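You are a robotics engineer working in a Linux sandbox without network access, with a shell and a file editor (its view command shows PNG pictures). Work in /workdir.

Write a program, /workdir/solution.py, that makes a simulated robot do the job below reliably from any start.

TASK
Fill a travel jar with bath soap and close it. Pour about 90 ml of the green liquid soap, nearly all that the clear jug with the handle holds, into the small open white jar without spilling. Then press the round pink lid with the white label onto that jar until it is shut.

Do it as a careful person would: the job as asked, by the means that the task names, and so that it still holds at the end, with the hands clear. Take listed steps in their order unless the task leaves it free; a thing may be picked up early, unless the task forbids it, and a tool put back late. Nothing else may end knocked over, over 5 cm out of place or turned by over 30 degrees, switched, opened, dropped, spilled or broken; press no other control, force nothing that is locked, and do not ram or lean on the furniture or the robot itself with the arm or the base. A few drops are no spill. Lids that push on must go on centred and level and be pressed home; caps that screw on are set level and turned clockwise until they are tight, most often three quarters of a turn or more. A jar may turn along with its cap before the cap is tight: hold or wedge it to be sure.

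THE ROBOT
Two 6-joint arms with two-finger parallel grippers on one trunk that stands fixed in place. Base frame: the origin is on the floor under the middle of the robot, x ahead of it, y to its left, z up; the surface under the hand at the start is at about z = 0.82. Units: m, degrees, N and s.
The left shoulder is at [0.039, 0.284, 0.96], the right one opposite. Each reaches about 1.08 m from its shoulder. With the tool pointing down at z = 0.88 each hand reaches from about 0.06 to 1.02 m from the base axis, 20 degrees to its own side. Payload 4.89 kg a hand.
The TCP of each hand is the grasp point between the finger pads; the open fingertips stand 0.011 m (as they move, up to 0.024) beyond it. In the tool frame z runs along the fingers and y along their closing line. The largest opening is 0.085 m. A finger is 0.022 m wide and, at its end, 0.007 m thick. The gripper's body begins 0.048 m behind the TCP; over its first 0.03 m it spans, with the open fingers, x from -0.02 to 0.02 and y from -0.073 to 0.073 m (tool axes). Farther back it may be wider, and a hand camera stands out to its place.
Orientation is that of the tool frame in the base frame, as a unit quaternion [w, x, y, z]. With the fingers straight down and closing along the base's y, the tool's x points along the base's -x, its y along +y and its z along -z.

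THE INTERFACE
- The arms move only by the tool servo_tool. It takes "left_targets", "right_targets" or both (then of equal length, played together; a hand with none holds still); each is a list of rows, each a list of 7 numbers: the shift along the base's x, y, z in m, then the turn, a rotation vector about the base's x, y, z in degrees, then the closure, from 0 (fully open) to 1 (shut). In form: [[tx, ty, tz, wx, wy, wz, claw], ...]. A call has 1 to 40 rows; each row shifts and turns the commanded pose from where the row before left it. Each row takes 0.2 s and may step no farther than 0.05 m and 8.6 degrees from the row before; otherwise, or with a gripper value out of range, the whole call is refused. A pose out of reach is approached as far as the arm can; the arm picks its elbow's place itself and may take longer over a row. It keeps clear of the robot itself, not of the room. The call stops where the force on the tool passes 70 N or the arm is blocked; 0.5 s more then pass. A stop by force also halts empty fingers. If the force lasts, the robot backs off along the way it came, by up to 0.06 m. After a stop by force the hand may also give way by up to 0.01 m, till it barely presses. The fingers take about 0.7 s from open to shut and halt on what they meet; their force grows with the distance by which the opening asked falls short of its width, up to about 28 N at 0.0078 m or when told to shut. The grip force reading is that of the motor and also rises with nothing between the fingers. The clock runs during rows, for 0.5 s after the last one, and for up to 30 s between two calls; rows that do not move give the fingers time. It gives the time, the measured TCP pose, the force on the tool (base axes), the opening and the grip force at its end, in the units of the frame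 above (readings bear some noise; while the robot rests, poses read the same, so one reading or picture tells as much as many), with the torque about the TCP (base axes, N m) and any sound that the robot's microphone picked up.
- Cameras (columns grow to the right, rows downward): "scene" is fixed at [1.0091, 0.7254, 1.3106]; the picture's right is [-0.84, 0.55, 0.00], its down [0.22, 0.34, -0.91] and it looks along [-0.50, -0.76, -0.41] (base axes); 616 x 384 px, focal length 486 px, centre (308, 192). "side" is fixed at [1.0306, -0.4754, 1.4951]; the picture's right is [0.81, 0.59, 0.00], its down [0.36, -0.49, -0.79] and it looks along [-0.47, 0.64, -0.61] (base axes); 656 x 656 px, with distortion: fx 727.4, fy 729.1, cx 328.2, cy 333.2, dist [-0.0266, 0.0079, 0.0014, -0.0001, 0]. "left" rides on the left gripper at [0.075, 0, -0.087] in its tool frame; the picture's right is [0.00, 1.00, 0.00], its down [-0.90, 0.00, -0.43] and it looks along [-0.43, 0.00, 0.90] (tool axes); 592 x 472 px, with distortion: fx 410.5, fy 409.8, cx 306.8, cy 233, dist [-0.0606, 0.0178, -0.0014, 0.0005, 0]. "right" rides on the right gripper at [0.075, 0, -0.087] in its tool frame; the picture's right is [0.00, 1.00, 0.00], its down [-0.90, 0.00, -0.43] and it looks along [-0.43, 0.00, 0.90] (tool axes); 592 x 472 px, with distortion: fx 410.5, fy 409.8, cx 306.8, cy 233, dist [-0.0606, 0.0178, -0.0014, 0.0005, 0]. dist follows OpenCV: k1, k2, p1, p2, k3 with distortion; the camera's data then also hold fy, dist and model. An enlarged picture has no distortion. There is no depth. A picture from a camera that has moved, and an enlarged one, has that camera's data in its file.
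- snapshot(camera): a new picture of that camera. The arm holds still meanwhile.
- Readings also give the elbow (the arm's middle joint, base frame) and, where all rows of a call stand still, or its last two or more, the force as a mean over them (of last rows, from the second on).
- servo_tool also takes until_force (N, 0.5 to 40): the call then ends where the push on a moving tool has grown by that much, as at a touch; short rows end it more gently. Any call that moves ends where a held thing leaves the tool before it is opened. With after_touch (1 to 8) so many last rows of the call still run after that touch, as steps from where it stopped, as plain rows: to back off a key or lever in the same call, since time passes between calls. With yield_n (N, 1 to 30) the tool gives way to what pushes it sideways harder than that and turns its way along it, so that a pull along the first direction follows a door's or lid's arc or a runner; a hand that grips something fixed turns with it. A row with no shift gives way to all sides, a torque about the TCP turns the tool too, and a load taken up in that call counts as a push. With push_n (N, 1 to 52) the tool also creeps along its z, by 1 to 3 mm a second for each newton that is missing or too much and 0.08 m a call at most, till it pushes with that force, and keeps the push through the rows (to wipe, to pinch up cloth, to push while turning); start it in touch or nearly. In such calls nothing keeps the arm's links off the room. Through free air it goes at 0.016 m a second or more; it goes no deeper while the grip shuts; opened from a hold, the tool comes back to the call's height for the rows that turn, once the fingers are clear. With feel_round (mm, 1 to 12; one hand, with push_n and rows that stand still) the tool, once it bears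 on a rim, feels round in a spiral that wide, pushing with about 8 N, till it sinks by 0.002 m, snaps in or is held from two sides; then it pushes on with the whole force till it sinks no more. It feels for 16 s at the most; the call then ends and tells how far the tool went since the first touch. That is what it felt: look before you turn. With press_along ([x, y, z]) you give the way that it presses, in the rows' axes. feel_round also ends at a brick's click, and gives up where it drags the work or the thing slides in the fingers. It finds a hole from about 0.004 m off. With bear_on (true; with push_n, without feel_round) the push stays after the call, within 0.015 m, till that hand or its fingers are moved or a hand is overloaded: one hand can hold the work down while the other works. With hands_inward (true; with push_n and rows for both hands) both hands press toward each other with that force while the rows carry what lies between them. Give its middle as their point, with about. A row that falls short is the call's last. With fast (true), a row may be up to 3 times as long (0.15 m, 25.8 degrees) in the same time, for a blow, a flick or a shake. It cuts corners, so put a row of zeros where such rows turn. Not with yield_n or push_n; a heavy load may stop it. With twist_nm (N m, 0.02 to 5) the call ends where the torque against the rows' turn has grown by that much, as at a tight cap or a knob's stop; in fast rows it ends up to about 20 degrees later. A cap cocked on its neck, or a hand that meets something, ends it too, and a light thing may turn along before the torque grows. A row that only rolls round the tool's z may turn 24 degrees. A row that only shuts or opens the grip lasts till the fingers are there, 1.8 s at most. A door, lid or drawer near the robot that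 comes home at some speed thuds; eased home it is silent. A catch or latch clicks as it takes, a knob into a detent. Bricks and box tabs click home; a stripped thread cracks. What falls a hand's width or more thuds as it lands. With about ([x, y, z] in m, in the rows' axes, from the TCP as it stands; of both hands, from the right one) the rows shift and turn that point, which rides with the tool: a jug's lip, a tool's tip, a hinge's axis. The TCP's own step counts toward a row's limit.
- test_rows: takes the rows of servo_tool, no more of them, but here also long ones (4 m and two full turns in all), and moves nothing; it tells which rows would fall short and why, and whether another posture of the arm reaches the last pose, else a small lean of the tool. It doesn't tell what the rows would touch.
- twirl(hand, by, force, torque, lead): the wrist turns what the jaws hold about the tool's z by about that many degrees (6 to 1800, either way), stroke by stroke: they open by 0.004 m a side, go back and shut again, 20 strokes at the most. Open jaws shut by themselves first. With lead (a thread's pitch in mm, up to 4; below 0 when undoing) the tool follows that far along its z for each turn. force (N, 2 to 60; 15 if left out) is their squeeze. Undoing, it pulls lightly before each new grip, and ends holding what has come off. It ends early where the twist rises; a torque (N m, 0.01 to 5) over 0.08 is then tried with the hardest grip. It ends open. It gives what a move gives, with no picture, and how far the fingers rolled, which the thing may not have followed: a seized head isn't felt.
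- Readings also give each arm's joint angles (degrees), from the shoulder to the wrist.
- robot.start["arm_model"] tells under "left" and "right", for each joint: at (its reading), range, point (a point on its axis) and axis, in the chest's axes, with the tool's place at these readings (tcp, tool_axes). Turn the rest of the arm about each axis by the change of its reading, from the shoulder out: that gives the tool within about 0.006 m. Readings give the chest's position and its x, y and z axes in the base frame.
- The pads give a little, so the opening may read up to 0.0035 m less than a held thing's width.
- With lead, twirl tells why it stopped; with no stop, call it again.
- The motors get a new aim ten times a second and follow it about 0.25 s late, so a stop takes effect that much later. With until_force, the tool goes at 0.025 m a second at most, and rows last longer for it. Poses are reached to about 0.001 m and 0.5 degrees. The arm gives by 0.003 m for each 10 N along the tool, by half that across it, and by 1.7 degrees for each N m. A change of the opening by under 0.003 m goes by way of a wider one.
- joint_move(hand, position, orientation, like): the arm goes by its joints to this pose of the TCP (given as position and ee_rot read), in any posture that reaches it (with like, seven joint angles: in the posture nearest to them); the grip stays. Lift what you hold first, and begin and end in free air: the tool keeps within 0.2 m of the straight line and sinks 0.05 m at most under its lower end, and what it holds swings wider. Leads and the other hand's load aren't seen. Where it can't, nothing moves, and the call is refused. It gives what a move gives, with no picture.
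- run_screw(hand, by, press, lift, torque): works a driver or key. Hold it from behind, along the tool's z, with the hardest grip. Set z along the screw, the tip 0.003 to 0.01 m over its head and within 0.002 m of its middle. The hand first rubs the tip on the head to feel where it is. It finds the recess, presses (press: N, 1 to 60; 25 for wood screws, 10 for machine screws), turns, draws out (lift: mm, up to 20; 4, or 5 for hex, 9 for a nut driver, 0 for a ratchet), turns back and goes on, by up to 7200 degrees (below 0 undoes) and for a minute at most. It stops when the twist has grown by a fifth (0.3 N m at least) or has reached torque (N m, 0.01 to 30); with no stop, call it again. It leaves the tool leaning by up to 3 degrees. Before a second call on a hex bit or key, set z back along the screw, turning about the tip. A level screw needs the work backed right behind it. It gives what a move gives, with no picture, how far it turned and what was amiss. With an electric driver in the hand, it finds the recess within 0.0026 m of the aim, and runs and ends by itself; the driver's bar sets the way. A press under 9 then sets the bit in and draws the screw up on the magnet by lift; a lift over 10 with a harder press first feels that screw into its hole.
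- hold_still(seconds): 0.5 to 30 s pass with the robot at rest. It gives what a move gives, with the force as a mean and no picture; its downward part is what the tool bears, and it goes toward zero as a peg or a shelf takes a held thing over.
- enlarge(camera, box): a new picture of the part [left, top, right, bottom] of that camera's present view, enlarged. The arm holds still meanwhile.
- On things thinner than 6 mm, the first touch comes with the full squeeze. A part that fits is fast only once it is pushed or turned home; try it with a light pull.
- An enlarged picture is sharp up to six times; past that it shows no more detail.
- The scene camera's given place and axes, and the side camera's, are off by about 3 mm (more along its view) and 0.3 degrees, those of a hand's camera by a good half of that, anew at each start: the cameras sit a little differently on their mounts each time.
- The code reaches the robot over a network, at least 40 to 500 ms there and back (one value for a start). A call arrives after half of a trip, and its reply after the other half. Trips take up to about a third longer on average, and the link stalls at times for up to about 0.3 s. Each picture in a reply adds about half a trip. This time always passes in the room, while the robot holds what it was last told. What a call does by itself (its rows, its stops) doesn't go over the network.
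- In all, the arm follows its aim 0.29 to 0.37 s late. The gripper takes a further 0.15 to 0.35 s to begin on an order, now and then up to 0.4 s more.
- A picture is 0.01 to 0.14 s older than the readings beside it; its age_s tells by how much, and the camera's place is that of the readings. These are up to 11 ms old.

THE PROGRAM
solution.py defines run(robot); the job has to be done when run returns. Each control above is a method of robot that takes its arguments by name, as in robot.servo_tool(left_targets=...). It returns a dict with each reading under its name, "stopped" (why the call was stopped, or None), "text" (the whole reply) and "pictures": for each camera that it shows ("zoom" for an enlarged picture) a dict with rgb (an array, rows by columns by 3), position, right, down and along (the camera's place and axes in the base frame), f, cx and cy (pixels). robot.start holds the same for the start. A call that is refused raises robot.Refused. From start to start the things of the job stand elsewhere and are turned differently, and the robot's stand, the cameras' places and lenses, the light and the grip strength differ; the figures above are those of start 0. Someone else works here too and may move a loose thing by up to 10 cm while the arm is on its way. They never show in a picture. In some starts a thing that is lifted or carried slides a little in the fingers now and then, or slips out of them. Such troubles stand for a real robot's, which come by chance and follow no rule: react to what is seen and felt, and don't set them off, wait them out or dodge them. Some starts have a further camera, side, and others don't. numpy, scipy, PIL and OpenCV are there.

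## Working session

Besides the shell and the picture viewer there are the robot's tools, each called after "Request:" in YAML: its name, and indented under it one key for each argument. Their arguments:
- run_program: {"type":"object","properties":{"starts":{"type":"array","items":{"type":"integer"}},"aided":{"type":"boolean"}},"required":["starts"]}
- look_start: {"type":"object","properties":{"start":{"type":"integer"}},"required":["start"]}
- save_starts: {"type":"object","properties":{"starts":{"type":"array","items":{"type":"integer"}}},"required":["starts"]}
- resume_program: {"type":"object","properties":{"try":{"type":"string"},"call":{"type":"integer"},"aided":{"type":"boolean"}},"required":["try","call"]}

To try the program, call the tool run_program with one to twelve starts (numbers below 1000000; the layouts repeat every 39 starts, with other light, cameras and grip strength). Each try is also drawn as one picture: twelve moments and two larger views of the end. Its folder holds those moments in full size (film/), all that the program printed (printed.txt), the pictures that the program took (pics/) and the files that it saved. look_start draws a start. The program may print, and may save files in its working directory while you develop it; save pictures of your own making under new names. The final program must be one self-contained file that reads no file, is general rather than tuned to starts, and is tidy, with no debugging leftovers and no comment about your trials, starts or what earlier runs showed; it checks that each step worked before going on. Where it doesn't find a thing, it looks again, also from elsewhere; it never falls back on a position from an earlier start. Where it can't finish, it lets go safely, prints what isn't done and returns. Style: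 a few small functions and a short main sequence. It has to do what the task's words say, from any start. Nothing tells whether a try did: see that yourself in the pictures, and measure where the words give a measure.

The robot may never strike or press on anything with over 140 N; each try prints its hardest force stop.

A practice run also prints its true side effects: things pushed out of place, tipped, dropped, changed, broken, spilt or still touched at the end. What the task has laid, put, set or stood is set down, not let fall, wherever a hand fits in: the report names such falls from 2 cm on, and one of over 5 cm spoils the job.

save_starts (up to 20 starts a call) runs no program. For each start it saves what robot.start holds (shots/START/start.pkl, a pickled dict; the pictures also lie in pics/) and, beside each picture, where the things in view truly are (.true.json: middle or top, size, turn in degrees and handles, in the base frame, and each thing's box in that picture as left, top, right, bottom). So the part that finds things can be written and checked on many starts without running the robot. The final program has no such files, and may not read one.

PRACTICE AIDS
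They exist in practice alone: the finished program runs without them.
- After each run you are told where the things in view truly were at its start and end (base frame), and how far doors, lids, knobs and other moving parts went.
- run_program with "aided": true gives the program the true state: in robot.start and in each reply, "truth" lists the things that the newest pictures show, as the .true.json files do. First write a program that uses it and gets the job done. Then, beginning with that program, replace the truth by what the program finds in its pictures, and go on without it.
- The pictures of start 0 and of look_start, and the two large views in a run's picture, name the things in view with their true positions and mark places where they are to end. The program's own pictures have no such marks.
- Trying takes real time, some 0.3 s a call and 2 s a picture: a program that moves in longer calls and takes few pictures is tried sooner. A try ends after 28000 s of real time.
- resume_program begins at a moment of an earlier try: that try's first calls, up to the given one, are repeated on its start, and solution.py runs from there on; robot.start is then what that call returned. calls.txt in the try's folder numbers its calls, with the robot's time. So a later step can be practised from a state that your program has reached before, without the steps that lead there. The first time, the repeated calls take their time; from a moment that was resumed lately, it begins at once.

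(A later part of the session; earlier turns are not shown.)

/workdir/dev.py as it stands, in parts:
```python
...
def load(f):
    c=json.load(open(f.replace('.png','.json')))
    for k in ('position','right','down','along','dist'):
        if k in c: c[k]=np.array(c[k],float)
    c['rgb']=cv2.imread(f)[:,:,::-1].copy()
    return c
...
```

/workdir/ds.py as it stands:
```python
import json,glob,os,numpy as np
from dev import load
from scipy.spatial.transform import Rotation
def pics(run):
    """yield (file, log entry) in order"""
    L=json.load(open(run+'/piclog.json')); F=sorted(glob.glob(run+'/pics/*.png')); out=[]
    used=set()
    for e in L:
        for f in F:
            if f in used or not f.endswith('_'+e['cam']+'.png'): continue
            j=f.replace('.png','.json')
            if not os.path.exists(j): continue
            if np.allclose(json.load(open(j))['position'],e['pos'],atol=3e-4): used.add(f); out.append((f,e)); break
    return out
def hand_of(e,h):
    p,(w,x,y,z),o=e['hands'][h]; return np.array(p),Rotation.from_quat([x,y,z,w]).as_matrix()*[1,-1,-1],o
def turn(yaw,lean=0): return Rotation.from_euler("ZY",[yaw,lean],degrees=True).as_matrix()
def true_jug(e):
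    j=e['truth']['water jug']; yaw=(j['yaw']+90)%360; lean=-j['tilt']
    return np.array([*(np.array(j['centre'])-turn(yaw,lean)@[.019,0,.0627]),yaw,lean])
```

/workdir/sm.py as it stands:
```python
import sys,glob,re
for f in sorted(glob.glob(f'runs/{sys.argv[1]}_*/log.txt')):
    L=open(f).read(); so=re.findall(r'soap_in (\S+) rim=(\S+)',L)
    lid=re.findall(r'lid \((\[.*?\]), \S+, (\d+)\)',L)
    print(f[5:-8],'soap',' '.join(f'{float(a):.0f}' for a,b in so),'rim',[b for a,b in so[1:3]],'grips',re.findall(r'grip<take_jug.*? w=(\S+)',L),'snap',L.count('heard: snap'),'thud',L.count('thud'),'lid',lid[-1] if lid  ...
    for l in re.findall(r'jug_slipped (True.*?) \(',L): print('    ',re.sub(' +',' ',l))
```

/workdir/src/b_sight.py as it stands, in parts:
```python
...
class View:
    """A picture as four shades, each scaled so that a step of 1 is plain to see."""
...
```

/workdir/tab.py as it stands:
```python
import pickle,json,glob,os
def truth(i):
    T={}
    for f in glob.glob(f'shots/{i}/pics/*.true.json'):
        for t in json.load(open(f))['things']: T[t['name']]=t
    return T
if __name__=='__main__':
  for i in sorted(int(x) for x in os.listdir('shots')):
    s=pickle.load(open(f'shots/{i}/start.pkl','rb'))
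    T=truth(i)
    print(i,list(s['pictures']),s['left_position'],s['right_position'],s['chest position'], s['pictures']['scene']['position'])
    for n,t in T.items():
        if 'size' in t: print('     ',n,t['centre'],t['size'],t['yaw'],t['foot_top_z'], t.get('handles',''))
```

Request:
run_program:
  starts: [40,42,48,49,50,51,52,53,56,57,58,59]
  aided: true

```text
start 40: the program ran to its end; ended at 164 s after 93 calls; force stops 0; side effects: none; picture: runs/018_start40/film.png
truly, at the start (base frame, m): water jug middle [0.624, 0.231, 0.883], turned -19.0 degrees; face cream jar middle [0.744, -0.05, 0.845], turned 90.0 degrees; sink stopper middle [0.87, 0.215, 0.835], turned 0.0 degrees; lid middle [0.7, -0.18, 0.825], turned 0.0 degrees; hair dryer switch middle [0.933, 0.252, 0.865], slid to -0.0 (shut 0.0, open 0.012); hair dryer middle [0.913, 0.312, 0.859], turned 150.0 degrees; sponge middle [0.9, 0.06, 0.836]
truly, at the end (base frame, m): water jug middle [0.625, 0.232, 0.883], turned -19.0 degrees; face cream jar middle [0.744, -0.05, 0.845], turned 89.0 degrees; hand towel middle [0.33, -0.666, 1.06], its own corners [[0.519, -0.655, 0.871], [0.143, -0.661, 0.874], [0.145, -0.685, 0.902], [0.504, -0.682, 0.905]], 5% lying open
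truly, parts that move: hair dryer switch slides from 0 (shut) to 12 (open) mm: -0 at the start, -0 to -0 on the way, -0 at the end; makeup drawer slides from 0 (shut) to 370 (open) mm: 0 at the start, 0 to 0 on the way, 0 at the end; jewelry cleaner start key slides from 0 (shut) to 2 (open) mm: -0 at the start, -0 to -0 on the way, -0 at the end; curling iron clamp turns from 0 (shut) to 18 (open) degrees: -0 at the start, -0 to -0 on the way, -0 at the end; jewelry cleaner lid turns from 0 (shut) to 105 (open) degrees: -0 at the start, -0 to -0 on the way, -0 at the end; hair drawer slides from 0 (shut) to 370 (open) mm: 0 at the start, 0 to 0 on the way, 0 at the end; curling iron switch slides from 0 (shut) to 12 (open) mm: 0 at the start, 0 to 0 on the way, 0 at the end
The jar holds about 93 ml.
The jar is filled and shut.

start 42: the program ran to its end; ended at 174 s after 95 calls; force stops 0; side effects: none; picture: runs/018_start42/film.png
truly, at the start (base frame, m): water jug middle [0.643, 0.418, 0.883], turned -19.0 degrees; face cream jar middle [0.621, -0.015, 0.845], turned 175.0 degrees; lid middle [0.7, -0.13, 0.825], turned 0.0 degrees; jewelry cleaner start key middle [0.94, -0.158, 0.87], slid to -0.0 (shut 0.0, open 0.002); gold ring middle [0.89, -0.08, 0.823], turned 0.0 degrees; silver bangle middle [0.9, -0.32, 0.824], turned 0.0 degrees
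truly, at the end (base frame, m): water jug middle [0.64, 0.418, 0.883], turned -19.0 degrees; face cream jar middle [0.62, -0.015, 0.845], turned 175.0 degrees; hand towel middle [0.33, -0.616, 1.06], its own corners [[0.519, -0.605, 0.871], [0.143, -0.611, 0.874], [0.145, -0.635, 0.902], [0.504, -0.632, 0.905]], 5% lying open
truly, parts that move: jewelry cleaner start key slides from 0 (shut) to 2 (open) mm: -0 at the start, -0 to -0 on the way, -0 at the end; hair dryer switch slides from 0 (shut) to 12 (open) mm: -0 at the start, -0 to -0 on the way, -0 at the end; washcloth drawer slides from 0 (shut) to 370 (open) mm: -0 at the start, -0 to -0 on the way, -0 at the end; hair drawer slides from 0 (shut) to 370 (open) mm: 0 at the start, 0 to 0 on the way, 0 at the end; curling iron clamp turns from 0 (shut) to 18 (open) degrees: -0 at the start, -0 to -0 on the way, -0 at the end; jewelry cleaner lid turns from 0 (shut) to 105 (open) degrees: -0 at the start, -0 to -0 on the way, -0 at the end; makeup drawer slides from 0 (shut) to 370 (open) mm: 0 at the start, 0 to 0 on the way, 0 at the end; curling iron switch slides from 0 (shut) to 12 (open) mm: 0 at the start, 0 to 0 on the way, 0 at the end
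The jar holds about 94 ml.
The jar is filled and shut.

start 48: the program ran to its end; ended at 160 s after 98 calls; force stops 0; side effects: none; picture: runs/018_start48/film.png
truly, at the start (base frame, m): water jug middle [0.632, 0.251, 0.883], turned 98.0 degrees; face cream jar middle [0.575, 0.115, 0.845], turned -127.0 degrees; lid middle [0.65, -0.13, 0.825], turned 0.0 degrees; powder brush middle [0.84, 0.55, 0.89], turned 0.0 degrees; gold ring middle [0.84, -0.08, 0.823], turned 0.0 degrees; sink stopper middle [0.82, 0.265, 0.835], turned 0.0 degrees; jewelry cleaner start key middle [0.89, -0.158, 0.87], slid to -0.0 (shut 0.0, open 0.002); hair dryer switch middle [0.883, 0.302, 0.865], slid to -0.0 (shut 0.0, open 0.012); hair dryer middle [0.863, 0.362, 0.859], turned 150.0 degrees
truly, at the end (base frame, m): water jug middle [0.632, 0.251, 0.883], turned 97.0 degrees; face cream jar middle [0.576, 0.115, 0.845], turned -127.0 degrees; hand towel middle [0.28, -0.616, 1.06], its own corners [[0.469, -0.605, 0.871], [0.093, -0.611, 0.874], [0.095, -0.635, 0.902], [0.454, -0.632, 0.905]], 5% lying open
truly, parts that move: jewelry cleaner start key slides from 0 (shut) to 2 (open) mm: -0 at the start, -0 to -0 on the way, -0 at the end; hair dryer switch slides from 0 (shut) to 12 (open) mm: -0 at the start, -0 to -0 on the way, -0 at the end; curling iron clamp turns from 0 (shut) to 18 (open) degrees: -0 at the start, -0 to -0 on the way, -0 at the end; makeup drawer slides from 0 (shut) to 370 (open) mm: 0 at the start, 0 to 0 on the way, 0 at the end; jewelry cleaner lid turns from 0 (shut) to 105 (open) degrees: -0 at the start, -0 to -0 on the way, -0 at the end; hair drawer slides from 0 (shut) to 370 (open) mm: 0 at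 the start, 0 to 0 on the way, 0 at the end; curling iron switch slides from 0 (shut) to 12 (open) mm: 0 at the start, 0 to 0 on the way, 0 at the end
The jar holds about 91 ml.
The jar is filled and shut.

start 49: the program ran to its end; ended at 153 s after 92 calls; force stops 0; side effects: none; picture: runs/018_start49/film.png
truly, at the start (base frame, m): water jug middle [0.608, -0.065, 0.883], turned -171.0 degrees; face cream jar middle [0.739, -0.015, 0.845], turned -2.0 degrees; lid middle [0.65, -0.23, 0.825], turned 0.0 degrees; sink stopper middle [0.82, 0.165, 0.835], turned 0.0 degrees; hair dryer switch middle [0.883, 0.202, 0.865], slid to -0.0 (shut 0.0, open 0.012)
truly, at the end (base frame, m): water jug middle [0.608, -0.065, 0.883], turned -172.0 degrees; face cream jar middle [0.739, -0.015, 0.845], turned -2.0 degrees; hand towel middle [0.28, -0.716, 1.06], its own corners [[0.469, -0.705, 0.871], [0.093, -0.711, 0.874], [0.095, -0.735, 0.902], [0.454, -0.732, 0.905]], 5% lying open
truly, parts that move: hair dryer switch slides from 0 (shut) to 12 (open) mm: -0 at the start, -0 to -0 on the way, -0 at the end; curling iron clamp turns from 0 (shut) to 18 (open) degrees: -0 at the start, -0 to -0 on the way, -0 at the end; jewelry cleaner start key slides from 0 (shut) to 2 (open) mm: -0 at the start, -0 to -0 on the way, -0 at the end; jewelry cleaner lid turns from 0 (shut) to 105 (open) degrees: -0 at the start, -0 to -0 on the way, -0 at the end; hair drawer slides from 0 (shut) to 370 (open) mm: 0 at the start, 0 to 0 on the way, 0 at the end; hand soap pump slides from 0 (shut) to 12 (open) mm: -0 at the start, -0 to -0 on the way, -0 at the end; curling iron switch slides from 0 (shut) to 12 (open) mm: 0 at the start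, 0 to 0 on the way, 0 at the end
The jar holds about 92 ml.
The jar is filled and shut.

start 50: the program ran to its end; ended at 161 s after 93 calls; force stops 0; side effects: none; picture: runs/018_start50/film.png
truly, at the start (base frame, m): water jug middle [0.594, 0.389, 0.883], turned 62.0 degrees; face cream jar middle [0.685, 0.049, 0.845], turned 29.0 degrees; lid middle [0.65, -0.13, 0.825], turned 0.0 degrees
truly, at the end (base frame, m): water jug middle [0.597, 0.388, 0.883], turned 61.0 degrees; face cream jar middle [0.685, 0.05, 0.845], turned 30.0 degrees; hand towel middle [0.28, -0.616, 1.06], its own corners [[0.469, -0.605, 0.871], [0.093, -0.611, 0.874], [0.095, -0.635, 0.902], [0.454, -0.632, 0.905]], 5% lying open
truly, parts that move: jewelry cleaner start key slides from 0 (shut) to 2 (open) mm: -0 at the start, -0 to -0 on the way, -0 at the end; hair dryer switch slides from 0 (shut) to 12 (open) mm: -0 at the start, -0 to -0 on the way, -0 at the end; makeup drawer slides from 0 (shut) to 370 (open) mm: 0 at the start, 0 to 0 on the way, 0 at the end; curling iron clamp turns from 0 (shut) to 18 (open) degrees: -0 at the start, -0 to -0 on the way, -0 at the end; jewelry cleaner lid turns from 0 (shut) to 105 (open) degrees: -0 at the start, -0 to -0 on the way, -0 at the end; hair drawer slides from 0 (shut) to 370 (open) mm: 0 at the start, 0 to 0 on the way, 0 at the end; curling iron switch slides from 0 (shut) to 12 (open) mm: 0 at the start, 0 to 0 on the way, 0 at the end
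The jar holds about 93 ml.
The jar is filled and shut.

start 51: the program ran to its end; ended at 152 s after 97 calls; force stops 0; side effects: none; picture: runs/018_start51/film.png
truly, at the start (base frame, m): water jug middle [0.707, 0.187, 0.883], turned 57.0 degrees; face cream jar middle [0.655, -0.056, 0.845], turned 42.0 degrees; lid middle [0.75, -0.23, 0.825], turned 0.0 degrees; hand towel middle [0.38, -0.716, 1.06], its own corners [[0.569, -0.705, 0.871], [0.193, -0.711, 0.874], [0.195, -0.735, 0.902], [0.554, -0.732, 0.905]], 5% lying open
truly, at the end (base frame, m): water jug middle [0.706, 0.183, 0.883], turned 56.0 degrees; face cream jar middle [0.653, -0.057, 0.845], turned 41.0 degrees; hand towel middle [0.38, -0.716, 1.06], its own corners [[0.569, -0.705, 0.871], [0.193, -0.711, 0.874], [0.195, -0.735, 0.902], [0.554, -0.732, 0.905]], 5% lying open
truly, parts that move: hair dryer switch slides from 0 (shut) to 12 (open) mm: -0 at the start, -0 to -0 on the way, -0 at the end; makeup drawer slides from 0 (shut) to 370 (open) mm: 0 at the start, 0 to 0 on the way, 0 at the end; curling iron clamp turns from 0 (shut) to 18 (open) degrees: -0 at the start, -0 to -0 on the way, -0 at the end; jewelry cleaner start key slides from 0 (shut) to 2 (open) mm: -0 at the start, -0 to -0 on the way, -0 at the end; hair drawer slides from 0 (shut) to 370 (open) mm: 0 at the start, 0 to 0 on the way, 0 at the end; jewelry cleaner lid turns from 0 (shut) to 105 (open) degrees: -0 at the start, -0 to -0 on the way, -0 at the end; curling iron switch slides from 0 (shut) to 12 (open) mm: 0 at the start, 0 to 0 on the way, 0 at the end
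The jar holds about 93 ml.
The jar is filled and shut.

start 52: the program ran to its end; ended at 149 s after 89 calls; force stops 0; side effects: none; picture: runs/018_start52/film.png
truly, at the start (base frame, m): water jug middle [0.61, 0.185, 0.883], turned -157.0 degrees; face cream jar middle [0.741, 0.008, 0.845], turned -112.0 degrees; sink stopper middle [0.82, 0.215, 0.835], turned 0.0 degrees; hair dryer switch middle [0.883, 0.252, 0.865], slid to -0.0 (shut 0.0, open 0.012); lid middle [0.65, -0.18, 0.825], turned 0.0 degrees; sponge middle [0.85, 0.06, 0.836]; hair dryer middle [0.863, 0.312, 0.859], turned 150.0 degrees; powder brush middle [0.84, 0.5, 0.89], turned 0.0 degrees
truly, at the end (base frame, m): water jug middle [0.611, 0.189, 0.883], turned -156.0 degrees; face cream jar middle [0.741, 0.008, 0.845], turned -112.0 degrees; hand towel middle [0.28, -0.666, 1.06], its own corners [[0.469, -0.655, 0.871], [0.093, -0.661, 0.874], [0.095, -0.685, 0.902], [0.454, -0.682, 0.905]], 5% lying open
truly, parts that move: hair dryer switch slides from 0 (shut) to 12 (open) mm: -0 at the start, -0 to -0 on the way, -0 at the end; jewelry cleaner start key slides from 0 (shut) to 2 (open) mm: -0 at the start, -0 to -0 on the way, -0 at the end; curling iron clamp turns from 0 (shut) to 18 (open) degrees: -0 at the start, -0 to -0 on the way, -0 at the end; jewelry cleaner lid turns from 0 (shut) to 105 (open) degrees: -0 at the start, -0 to -0 on the way, -0 at the end; curling iron switch slides from 0 (shut) to 12 (open) mm: 0 at the start, 0 to 0 on the way, 0 at the end; hair drawer slides from 0 (shut) to 370 (open) mm: 0 at the start, 0 to 0 on the way, 0 at the end; hand soap pump slides from 0 (shut) to 12 (open) mm: -0 at the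 start, -0 to -0 on the way, -0 at the end
The jar holds about 88 ml.
The jar is filled and shut.

start 53: the program ran to its end; ended at 263 s after 142 calls; force stops 0; side effects: none; picture: runs/018_start53/film.png
truly, at the start (base frame, m): water jug middle [0.644, 0.207, 0.883], turned -150.0 degrees; face cream jar middle [0.742, -0.016, 0.845], turned -98.0 degrees; lid middle [0.7, -0.23, 0.825], turned 0.0 degrees; sink stopper middle [0.87, 0.165, 0.835], turned 0.0 degrees; hair dryer switch middle [0.933, 0.202, 0.865], slid to -0.0 (shut 0.0, open 0.012)
truly, at the end (base frame, m): water jug middle [0.643, 0.211, 0.883], turned -150.0 degrees; face cream jar middle [0.742, -0.017, 0.845], turned -98.0 degrees; hand towel middle [0.33, -0.716, 1.06], its own corners [[0.519, -0.705, 0.871], [0.143, -0.711, 0.874], [0.145, -0.735, 0.902], [0.504, -0.732, 0.905]], 5% lying open
truly, parts that move: hair dryer switch slides from 0 (shut) to 12 (open) mm: -0 at the start, -0 to -0 on the way, -0 at the end; makeup drawer slides from 0 (shut) to 370 (open) mm: 0 at the start, 0 to 0 on the way, 0 at the end; curling iron clamp turns from 0 (shut) to 18 (open) degrees: -0 at the start, -0 to -0 on the way, -0 at the end; jewelry cleaner start key slides from 0 (shut) to 2 (open) mm: -0 at the start, -0 to -0 on the way, -0 at the end; jewelry cleaner lid turns from 0 (shut) to 105 (open) degrees: -0 at the start, -0 to -0 on the way, -0 at the end; curling iron switch slides from 0 (shut) to 12 (open) mm: 0 at the start, 0 to 0 on the way, 0 at the end; hair drawer slides from 0 (shut) to 370 (open) mm: 0 at the start, 0 to 0 on the way, 0 at the end
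Trying again, as the jug has slid far in the fingers.
The jar holds about 91 ml.
Trying again, as the right hand was held up: stopped in row 8 (right hand): the held thing left the tool; the commanded pose is now the measured one.
The jar is filled and shut.

start 56: the program ran to its end; ended at 193 s after 106 calls; force stops 0; side effects: none; picture: runs/018_start56/film.png
truly, at the start (base frame, m): water jug middle [0.664, 0.371, 0.883], turned -64.0 degrees; face cream jar middle [0.642, 0.151, 0.845], turned -68.0 degrees; lid middle [0.7, -0.13, 0.825], turned 0.0 degrees
truly, at the end (base frame, m): water jug middle [0.664, 0.376, 0.883], turned -64.0 degrees; face cream jar middle [0.641, 0.151, 0.845], turned -68.0 degrees; hand towel middle [0.33, -0.616, 1.06], its own corners [[0.519, -0.605, 0.871], [0.143, -0.611, 0.874], [0.145, -0.635, 0.902], [0.504, -0.632, 0.905]], 5% lying open
truly, parts that move: hair dryer switch slides from 0 (shut) to 12 (open) mm: -0 at the start, -0 to -0 on the way, -0 at the end; makeup drawer slides from 0 (shut) to 370 (open) mm: 0 at the start, 0 to 0 on the way, 0 at the end; washcloth drawer slides from 0 (shut) to 370 (open) mm: -0 at the start, -0 to -0 on the way, -0 at the end; curling iron clamp turns from 0 (shut) to 18 (open) degrees: -0 at the start, -0 to -0 on the way, -0 at the end; jewelry cleaner start key slides from 0 (shut) to 2 (open) mm: -0 at the start, -0 to -0 on the way, -0 at the end; jewelry cleaner lid turns from 0 (shut) to 105 (open) degrees: -0 at the start, -0 to -0 on the way, -0 at the end; hair drawer slides from 0 (shut) to 370 (open) mm: 0 at the start, 0 to 0 on the way, 0 at the end; curling iron switch slides from 0 (shut) to 12 (open) mm: 0 at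 the start, 0 to 0 on the way, 0 at the end
The jar holds about 92 ml.
The jar is filled and shut.

start 57: the program ran to its end; ended at 238 s after 121 calls; force stops 0; side effects: none; picture: runs/018_start57/film.png
truly, at the start (base frame, m): water jug middle [0.627, 0.179, 0.883], turned 50.0 degrees; face cream jar middle [0.643, -0.013, 0.845], turned -127.0 degrees; lid middle [0.65, -0.23, 0.825], turned 0.0 degrees; sink stopper middle [0.82, 0.165, 0.835], turned 0.0 degrees; hair dryer switch middle [0.883, 0.202, 0.865], slid to -0.0 (shut 0.0, open 0.012)
truly, at the end (base frame, m): water jug middle [0.627, 0.18, 0.883], turned 50.0 degrees; face cream jar middle [0.643, -0.013, 0.845], turned -127.0 degrees; hand towel middle [0.28, -0.716, 1.06], its own corners [[0.469, -0.705, 0.871], [0.093, -0.711, 0.874], [0.095, -0.735, 0.902], [0.454, -0.732, 0.905]], 5% lying open
truly, parts that move: hair dryer switch slides from 0 (shut) to 12 (open) mm: -0 at the start, -0 to -0 on the way, -0 at the end; curling iron clamp turns from 0 (shut) to 18 (open) degrees: -0 at the start, -0 to -0 on the way, -0 at the end; makeup drawer slides from 0 (shut) to 370 (open) mm: 0 at the start, 0 to 0 on the way, 0 at the end; jewelry cleaner start key slides from 0 (shut) to 2 (open) mm: -0 at the start, -0 to -0 on the way, -0 at the end; jewelry cleaner lid turns from 0 (shut) to 105 (open) degrees: -0 at the start, -0 to -0 on the way, -0 at the end; hair drawer slides from 0 (shut) to 370 (open) mm: 0 at the start, 0 to 0 on the way, 0 at the end; curling iron switch slides from 0 (shut) to 12 (open) mm: 0 at the start, 0 to 0 on the way, 0 at the end
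Trying again, as the jug has slid far in the fingers.
The jar holds about 91 ml.
The jar is filled and shut.

start 58: the program ran to its end; ended at 144 s after 89 calls; force stops 0; side effects: none; picture: runs/018_start58/film.png
truly, at the start (base frame, m): water jug middle [0.63, 0.176, 0.883], turned 94.0 degrees; face cream jar middle [0.659, -0.005, 0.845], turned -169.0 degrees; lid middle [0.7, -0.18, 0.825], turned 0.0 degrees; gold ring middle [0.89, -0.13, 0.823], turned 0.0 degrees; jewelry cleaner start key middle [0.94, -0.208, 0.87], slid to -0.0 (shut 0.0, open 0.002)
truly, at the end (base frame, m): water jug middle [0.632, 0.176, 0.883], turned 94.0 degrees; face cream jar middle [0.658, -0.005, 0.845], turned -169.0 degrees; hand towel middle [0.33, -0.666, 1.06], its own corners [[0.519, -0.655, 0.871], [0.143, -0.661, 0.874], [0.145, -0.685, 0.902], [0.504, -0.682, 0.905]], 5% lying open
truly, parts that move: jewelry cleaner start key slides from 0 (shut) to 2 (open) mm: -0 at the start, -0 to -0 on the way, -0 at the end; hair dryer switch slides from 0 (shut) to 12 (open) mm: -0 at the start, -0 to -0 on the way, -0 at the end; curling iron clamp turns from 0 (shut) to 18 (open) degrees: -0 at the start, -0 to -0 on the way, -0 at the end; makeup drawer slides from 0 (shut) to 370 (open) mm: 0 at the start, 0 to 0 on the way, 0 at the end; jewelry cleaner lid turns from 0 (shut) to 105 (open) degrees: -0 at the start, -0 to -0 on the way, -0 at the end; hair drawer slides from 0 (shut) to 370 (open) mm: 0 at the start, 0 to 0 on the way, 0 at the end; curling iron switch slides from 0 (shut) to 12 (open) mm: 0 at the start, 0 to 0 on the way, 0 at the end
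The jar holds about 89 ml.
The jar is filled and shut.

start 59: the program ran to its end; ended at 201 s after 97 calls; force stops 0; side effects: none; picture: runs/018_start59/film.png
truly, at the start (base frame, m): water jug middle [0.603, 0.226, 0.883], turned 163.0 degrees; face cream jar middle [0.693, -0.05, 0.845], turned -92.0 degrees; lid middle [0.65, -0.18, 0.825], turned 0.0 degrees
truly, at the end (base frame, m): water jug middle [0.603, 0.224, 0.883], turned 163.0 degrees; face cream jar middle [0.692, -0.05, 0.845], turned -94.0 degrees; hand towel middle [0.28, -0.666, 1.06], its own corners [[0.469, -0.655, 0.871], [0.093, -0.661, 0.874], [0.095, -0.685, 0.902], [0.454, -0.682, 0.905]], 5% lying open
truly, parts that move: hair dryer switch slides from 0 (shut) to 12 (open) mm: -0 at the start, -0 to -0 on the way, -0 at the end; makeup drawer slides from 0 (shut) to 370 (open) mm: 0 at the start, 0 to 0 on the way, 0 at the end; curling iron clamp turns from 0 (shut) to 18 (open) degrees: -0 at the start, -0 to -0 on the way, -0 at the end; jewelry cleaner start key slides from 0 (shut) to 2 (open) mm: -0 at the start, -0 to -0 on the way, -0 at the end; jewelry cleaner lid turns from 0 (shut) to 105 (open) degrees: -0 at the start, -0 to -0 on the way, -0 at the end; hair drawer slides from 0 (shut) to 370 (open) mm: 0 at the start, 0 to 0 on the way, 0 at the end; curling iron switch slides from 0 (shut) to 12 (open) mm: 0 at the start, 0 to 0 on the way, 0 at the end
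The jar holds about 91 ml.
The jar is filled and shut.
```

```bash
cd /workdir && python sm.py 018
```

```text
018_start40 soap 0 0 0 0 0 0 33 56 72 80 84 86 89 93 rim ['0.78', '0.52'] grips ['0.0061'] snap 1 thud 0 lid ('[0.744, -0.05, 0.868]', '0')
018_start42 soap 0 0 0 0 0 0 31 56 69 77 83 85 87 90 94 rim ['0.51', '0.38'] grips ['0.0056'] snap 1 thud 0 lid ('[0.62, -0.015, 0.868]', '0')
018_start48 soap 0 0 0 0 0 0 25 42 58 69 77 82 85 89 92 rim ['0.66', '0.48'] grips ['0.0057'] snap 1 thud 0 lid ('[0.576, 0.115, 0.868]', '0')
018_start49 soap 0 0 0 0 0 0 21 42 59 71 77 82 85 89 92 rim ['0.62', '0.56'] grips ['0.0054'] snap 1 thud 0 lid ('[0.739, -0.015, 0.868]', '0')
018_start50 soap 0 0 0 0 0 0 39 60 73 80 83 86 89 93 rim ['0.51', '0.34'] grips ['0.0057'] snap 1 thud 0 lid ('[0.685, 0.05, 0.868]', '0')
018_start51 soap 0 0 0 0 0 0 0 36 56 69 77 81 84 88 93 rim ['0.58', '0.61'] grips ['0.0056'] snap 1 thud 0 lid ('[0.653, -0.057, 0.868]', '0')
018_start52 soap 0 0 0 0 0 0 36 56 73 80 86 88 rim ['0.59', '0.39'] grips ['0.0055'] snap 1 thud 0 lid ('[0.741, 0.008, 0.868]', '0')
018_start53 soap 0 0 0 0 0 0 26 44 60 71 78 83 85 89 91 rim ['0.68', '0.54'] grips ['0.0058', '0.0062'] snap 1 thud 0 lid ('[0.742, -0.017, 0.868]', '0')
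     True held [-11.7 2. -12.6] -36.3 true [ -5.6 2.5 -13.2] -33.9 tilt 19
018_start56 soap 0 0 0 0 0 0 35 48 68 76 80 85 87 91 92 rim ['0.63', '0.54'] grips ['0.0058'] snap 1 thud 0 lid ('[0.641, 0.151, 0.868]', '0')
     True held [ 8. -0.3 1.6] -3.5 true [-1. -1.1 2.3] -15.8 tilt 1
     True held [ 0.2 -2.6 -0.3] -13.6 true [ 0.2 -1. 1.6] -14.6 tilt 51
018_start57 soap 0 0 0 0 0 0 30 48 62 73 81 84 88 91 rim ['0.71', '0.56'] grips ['0.0055', '0.0057'] snap 1 thud 0 lid ('[0.643, -0.013, 0.868]', '0')
     True held [ -6.9 -3.7 -12.9] -24.4 true [-2.3 -3.4 -5.9] -23.3 tilt 8
018_start58 soap 0 0 0 0 0 0 34 57 72 80 86 89 rim ['0.59', '0.43'] grips ['0.0057'] snap 1 thud 0 lid ('[0.658, -0.005, 0.868]', '0')
018_start59 soap 0 0 0 0 0 0 39 58 69 77 82 86 90 92 rim ['0.58', '0.39'] grips ['0.0056'] snap 1 thud 0 lid ('[0.692, -0.05, 0.868]', '0')
```

```bash
cd /workdir && grep -n -E 'held_jug_match|jug_slipped|move<carry' runs/018_start56/log.txt | sed -E 's/q=\[[^]]*\]//' | tr -s ' ' | cut -c1-150 | head -16; python - <<'E'
from t5 import *
P=[f for f,e in pics('runs/018_start56') if e['tag'].startswith('look<carry')][:3]
print(P); ims=[]
for f in P:
    p=load(f); v=View(p); b=np.nan_to_num(v.blue-np.nanmedian(v.blue),nan=-4)
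    ims.append(np.vstack([p['rgb'][...,::-1],cv2.cvtColor(np.uint8(np.clip(128+35*b,0,255)),cv2.COLOR_GRAY2BGR)]))
cv2.imwrite('/tmp/m.png',cv2.resize(np.hstack(ims),None,fx=.7,fy=.7))
E
```

```text
31:#20 l follow<move<carry t=35.6 p=[0.7024, 0.3942, 0.9638] w=0.0058 F=[-0.1, -1.0, -1.6] | jug ([0.663, 0.374, 0.944], -64.0, 1)
33: fit held_jug_match [ -0.0404 -0.0014 -0.1011 0. -15.9056] q=0.15 (1.0s)
34: fit held_jug_match [-0.0542 -0.0003 -0.086 0. -3.5439] q=0.22 (1.4s)
35: jug_slipped True held [ 8. -0.3 1.6] -3.5 true [-1. -1.1 2.3] -15.8 tilt 1 (2.4s)
36:#22 l follow<move<carry t=39.5 p=[0.6989, 0.3918, 0.9627] w=0.0058 F=[-0.3, 0.0, -2.6] | jug ([0.664, 0.373, 0.935], -64.0, 11)
38: fit held_jug_match [-0.0498 -0.0011 -0.0876 0. -4.9553] q=0.30 (1.0s)
39: fit held_jug_match [-0.05 -0.0011 -0.0886 0. -5.3086] q=0.30 (1.2s)
40: jug_slipped False held [ 8. -0.3 1.6] -3.5 true [ 0. -1.6 1.9] -14.6 tilt 11 (2.1s)
41:#24 l follow<move<carry t=50.6 p=[0.6381, 0.334, 1.0418] w=0.0058 F=[0.0, 0.7, -1.5] | jug ([0.64, 0.348, 0.995], 168.0, 49)
42:#25 l follow<move<carry t=51.9 p=[0.645, 0.3348, 1.0458] w=0.0058 F=[0.7, -0.2, -2.3] | jug ([0.644, 0.347, 0.999], 180.0, 51)
44: fit held_jug_match [-0.0496 -0.0015 -0.0848 0. -4.9854] q=0.28 (1.2s)
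45: fit held_jug_match [ -0.0422 -0.0026 -0.097 0. -13.6261] q=0.41 (1.2s)
46: jug_slipped True held [ 0.2 -2.6 -0.3] -13.6 true [ 0.2 -1. 1.6] -14.6 tilt 51 (2.3s)
47:#27 l follow<move<carry t=55.6 p=[0.648, 0.3324, 1.0494] w=0.0058 F=[0.0, 0.0, -1.5] | jug ([0.647, 0.353, 1.005], 180.0, 41)
49: fit held_jug_match [ -0.0423 -0.0024 -0.0966 0. -13.5742] q=0.42 (0.8s)
50: fit held_jug_match [ -0.0426 -0.0021 -0.0971 0. -13.74 ] q=0.42 (0.9s)
['runs/018_start56/pics/026_left.png', 'runs/018_start56/pics/029_left.png', 'runs/018_start56/pics/033_left.png']
```

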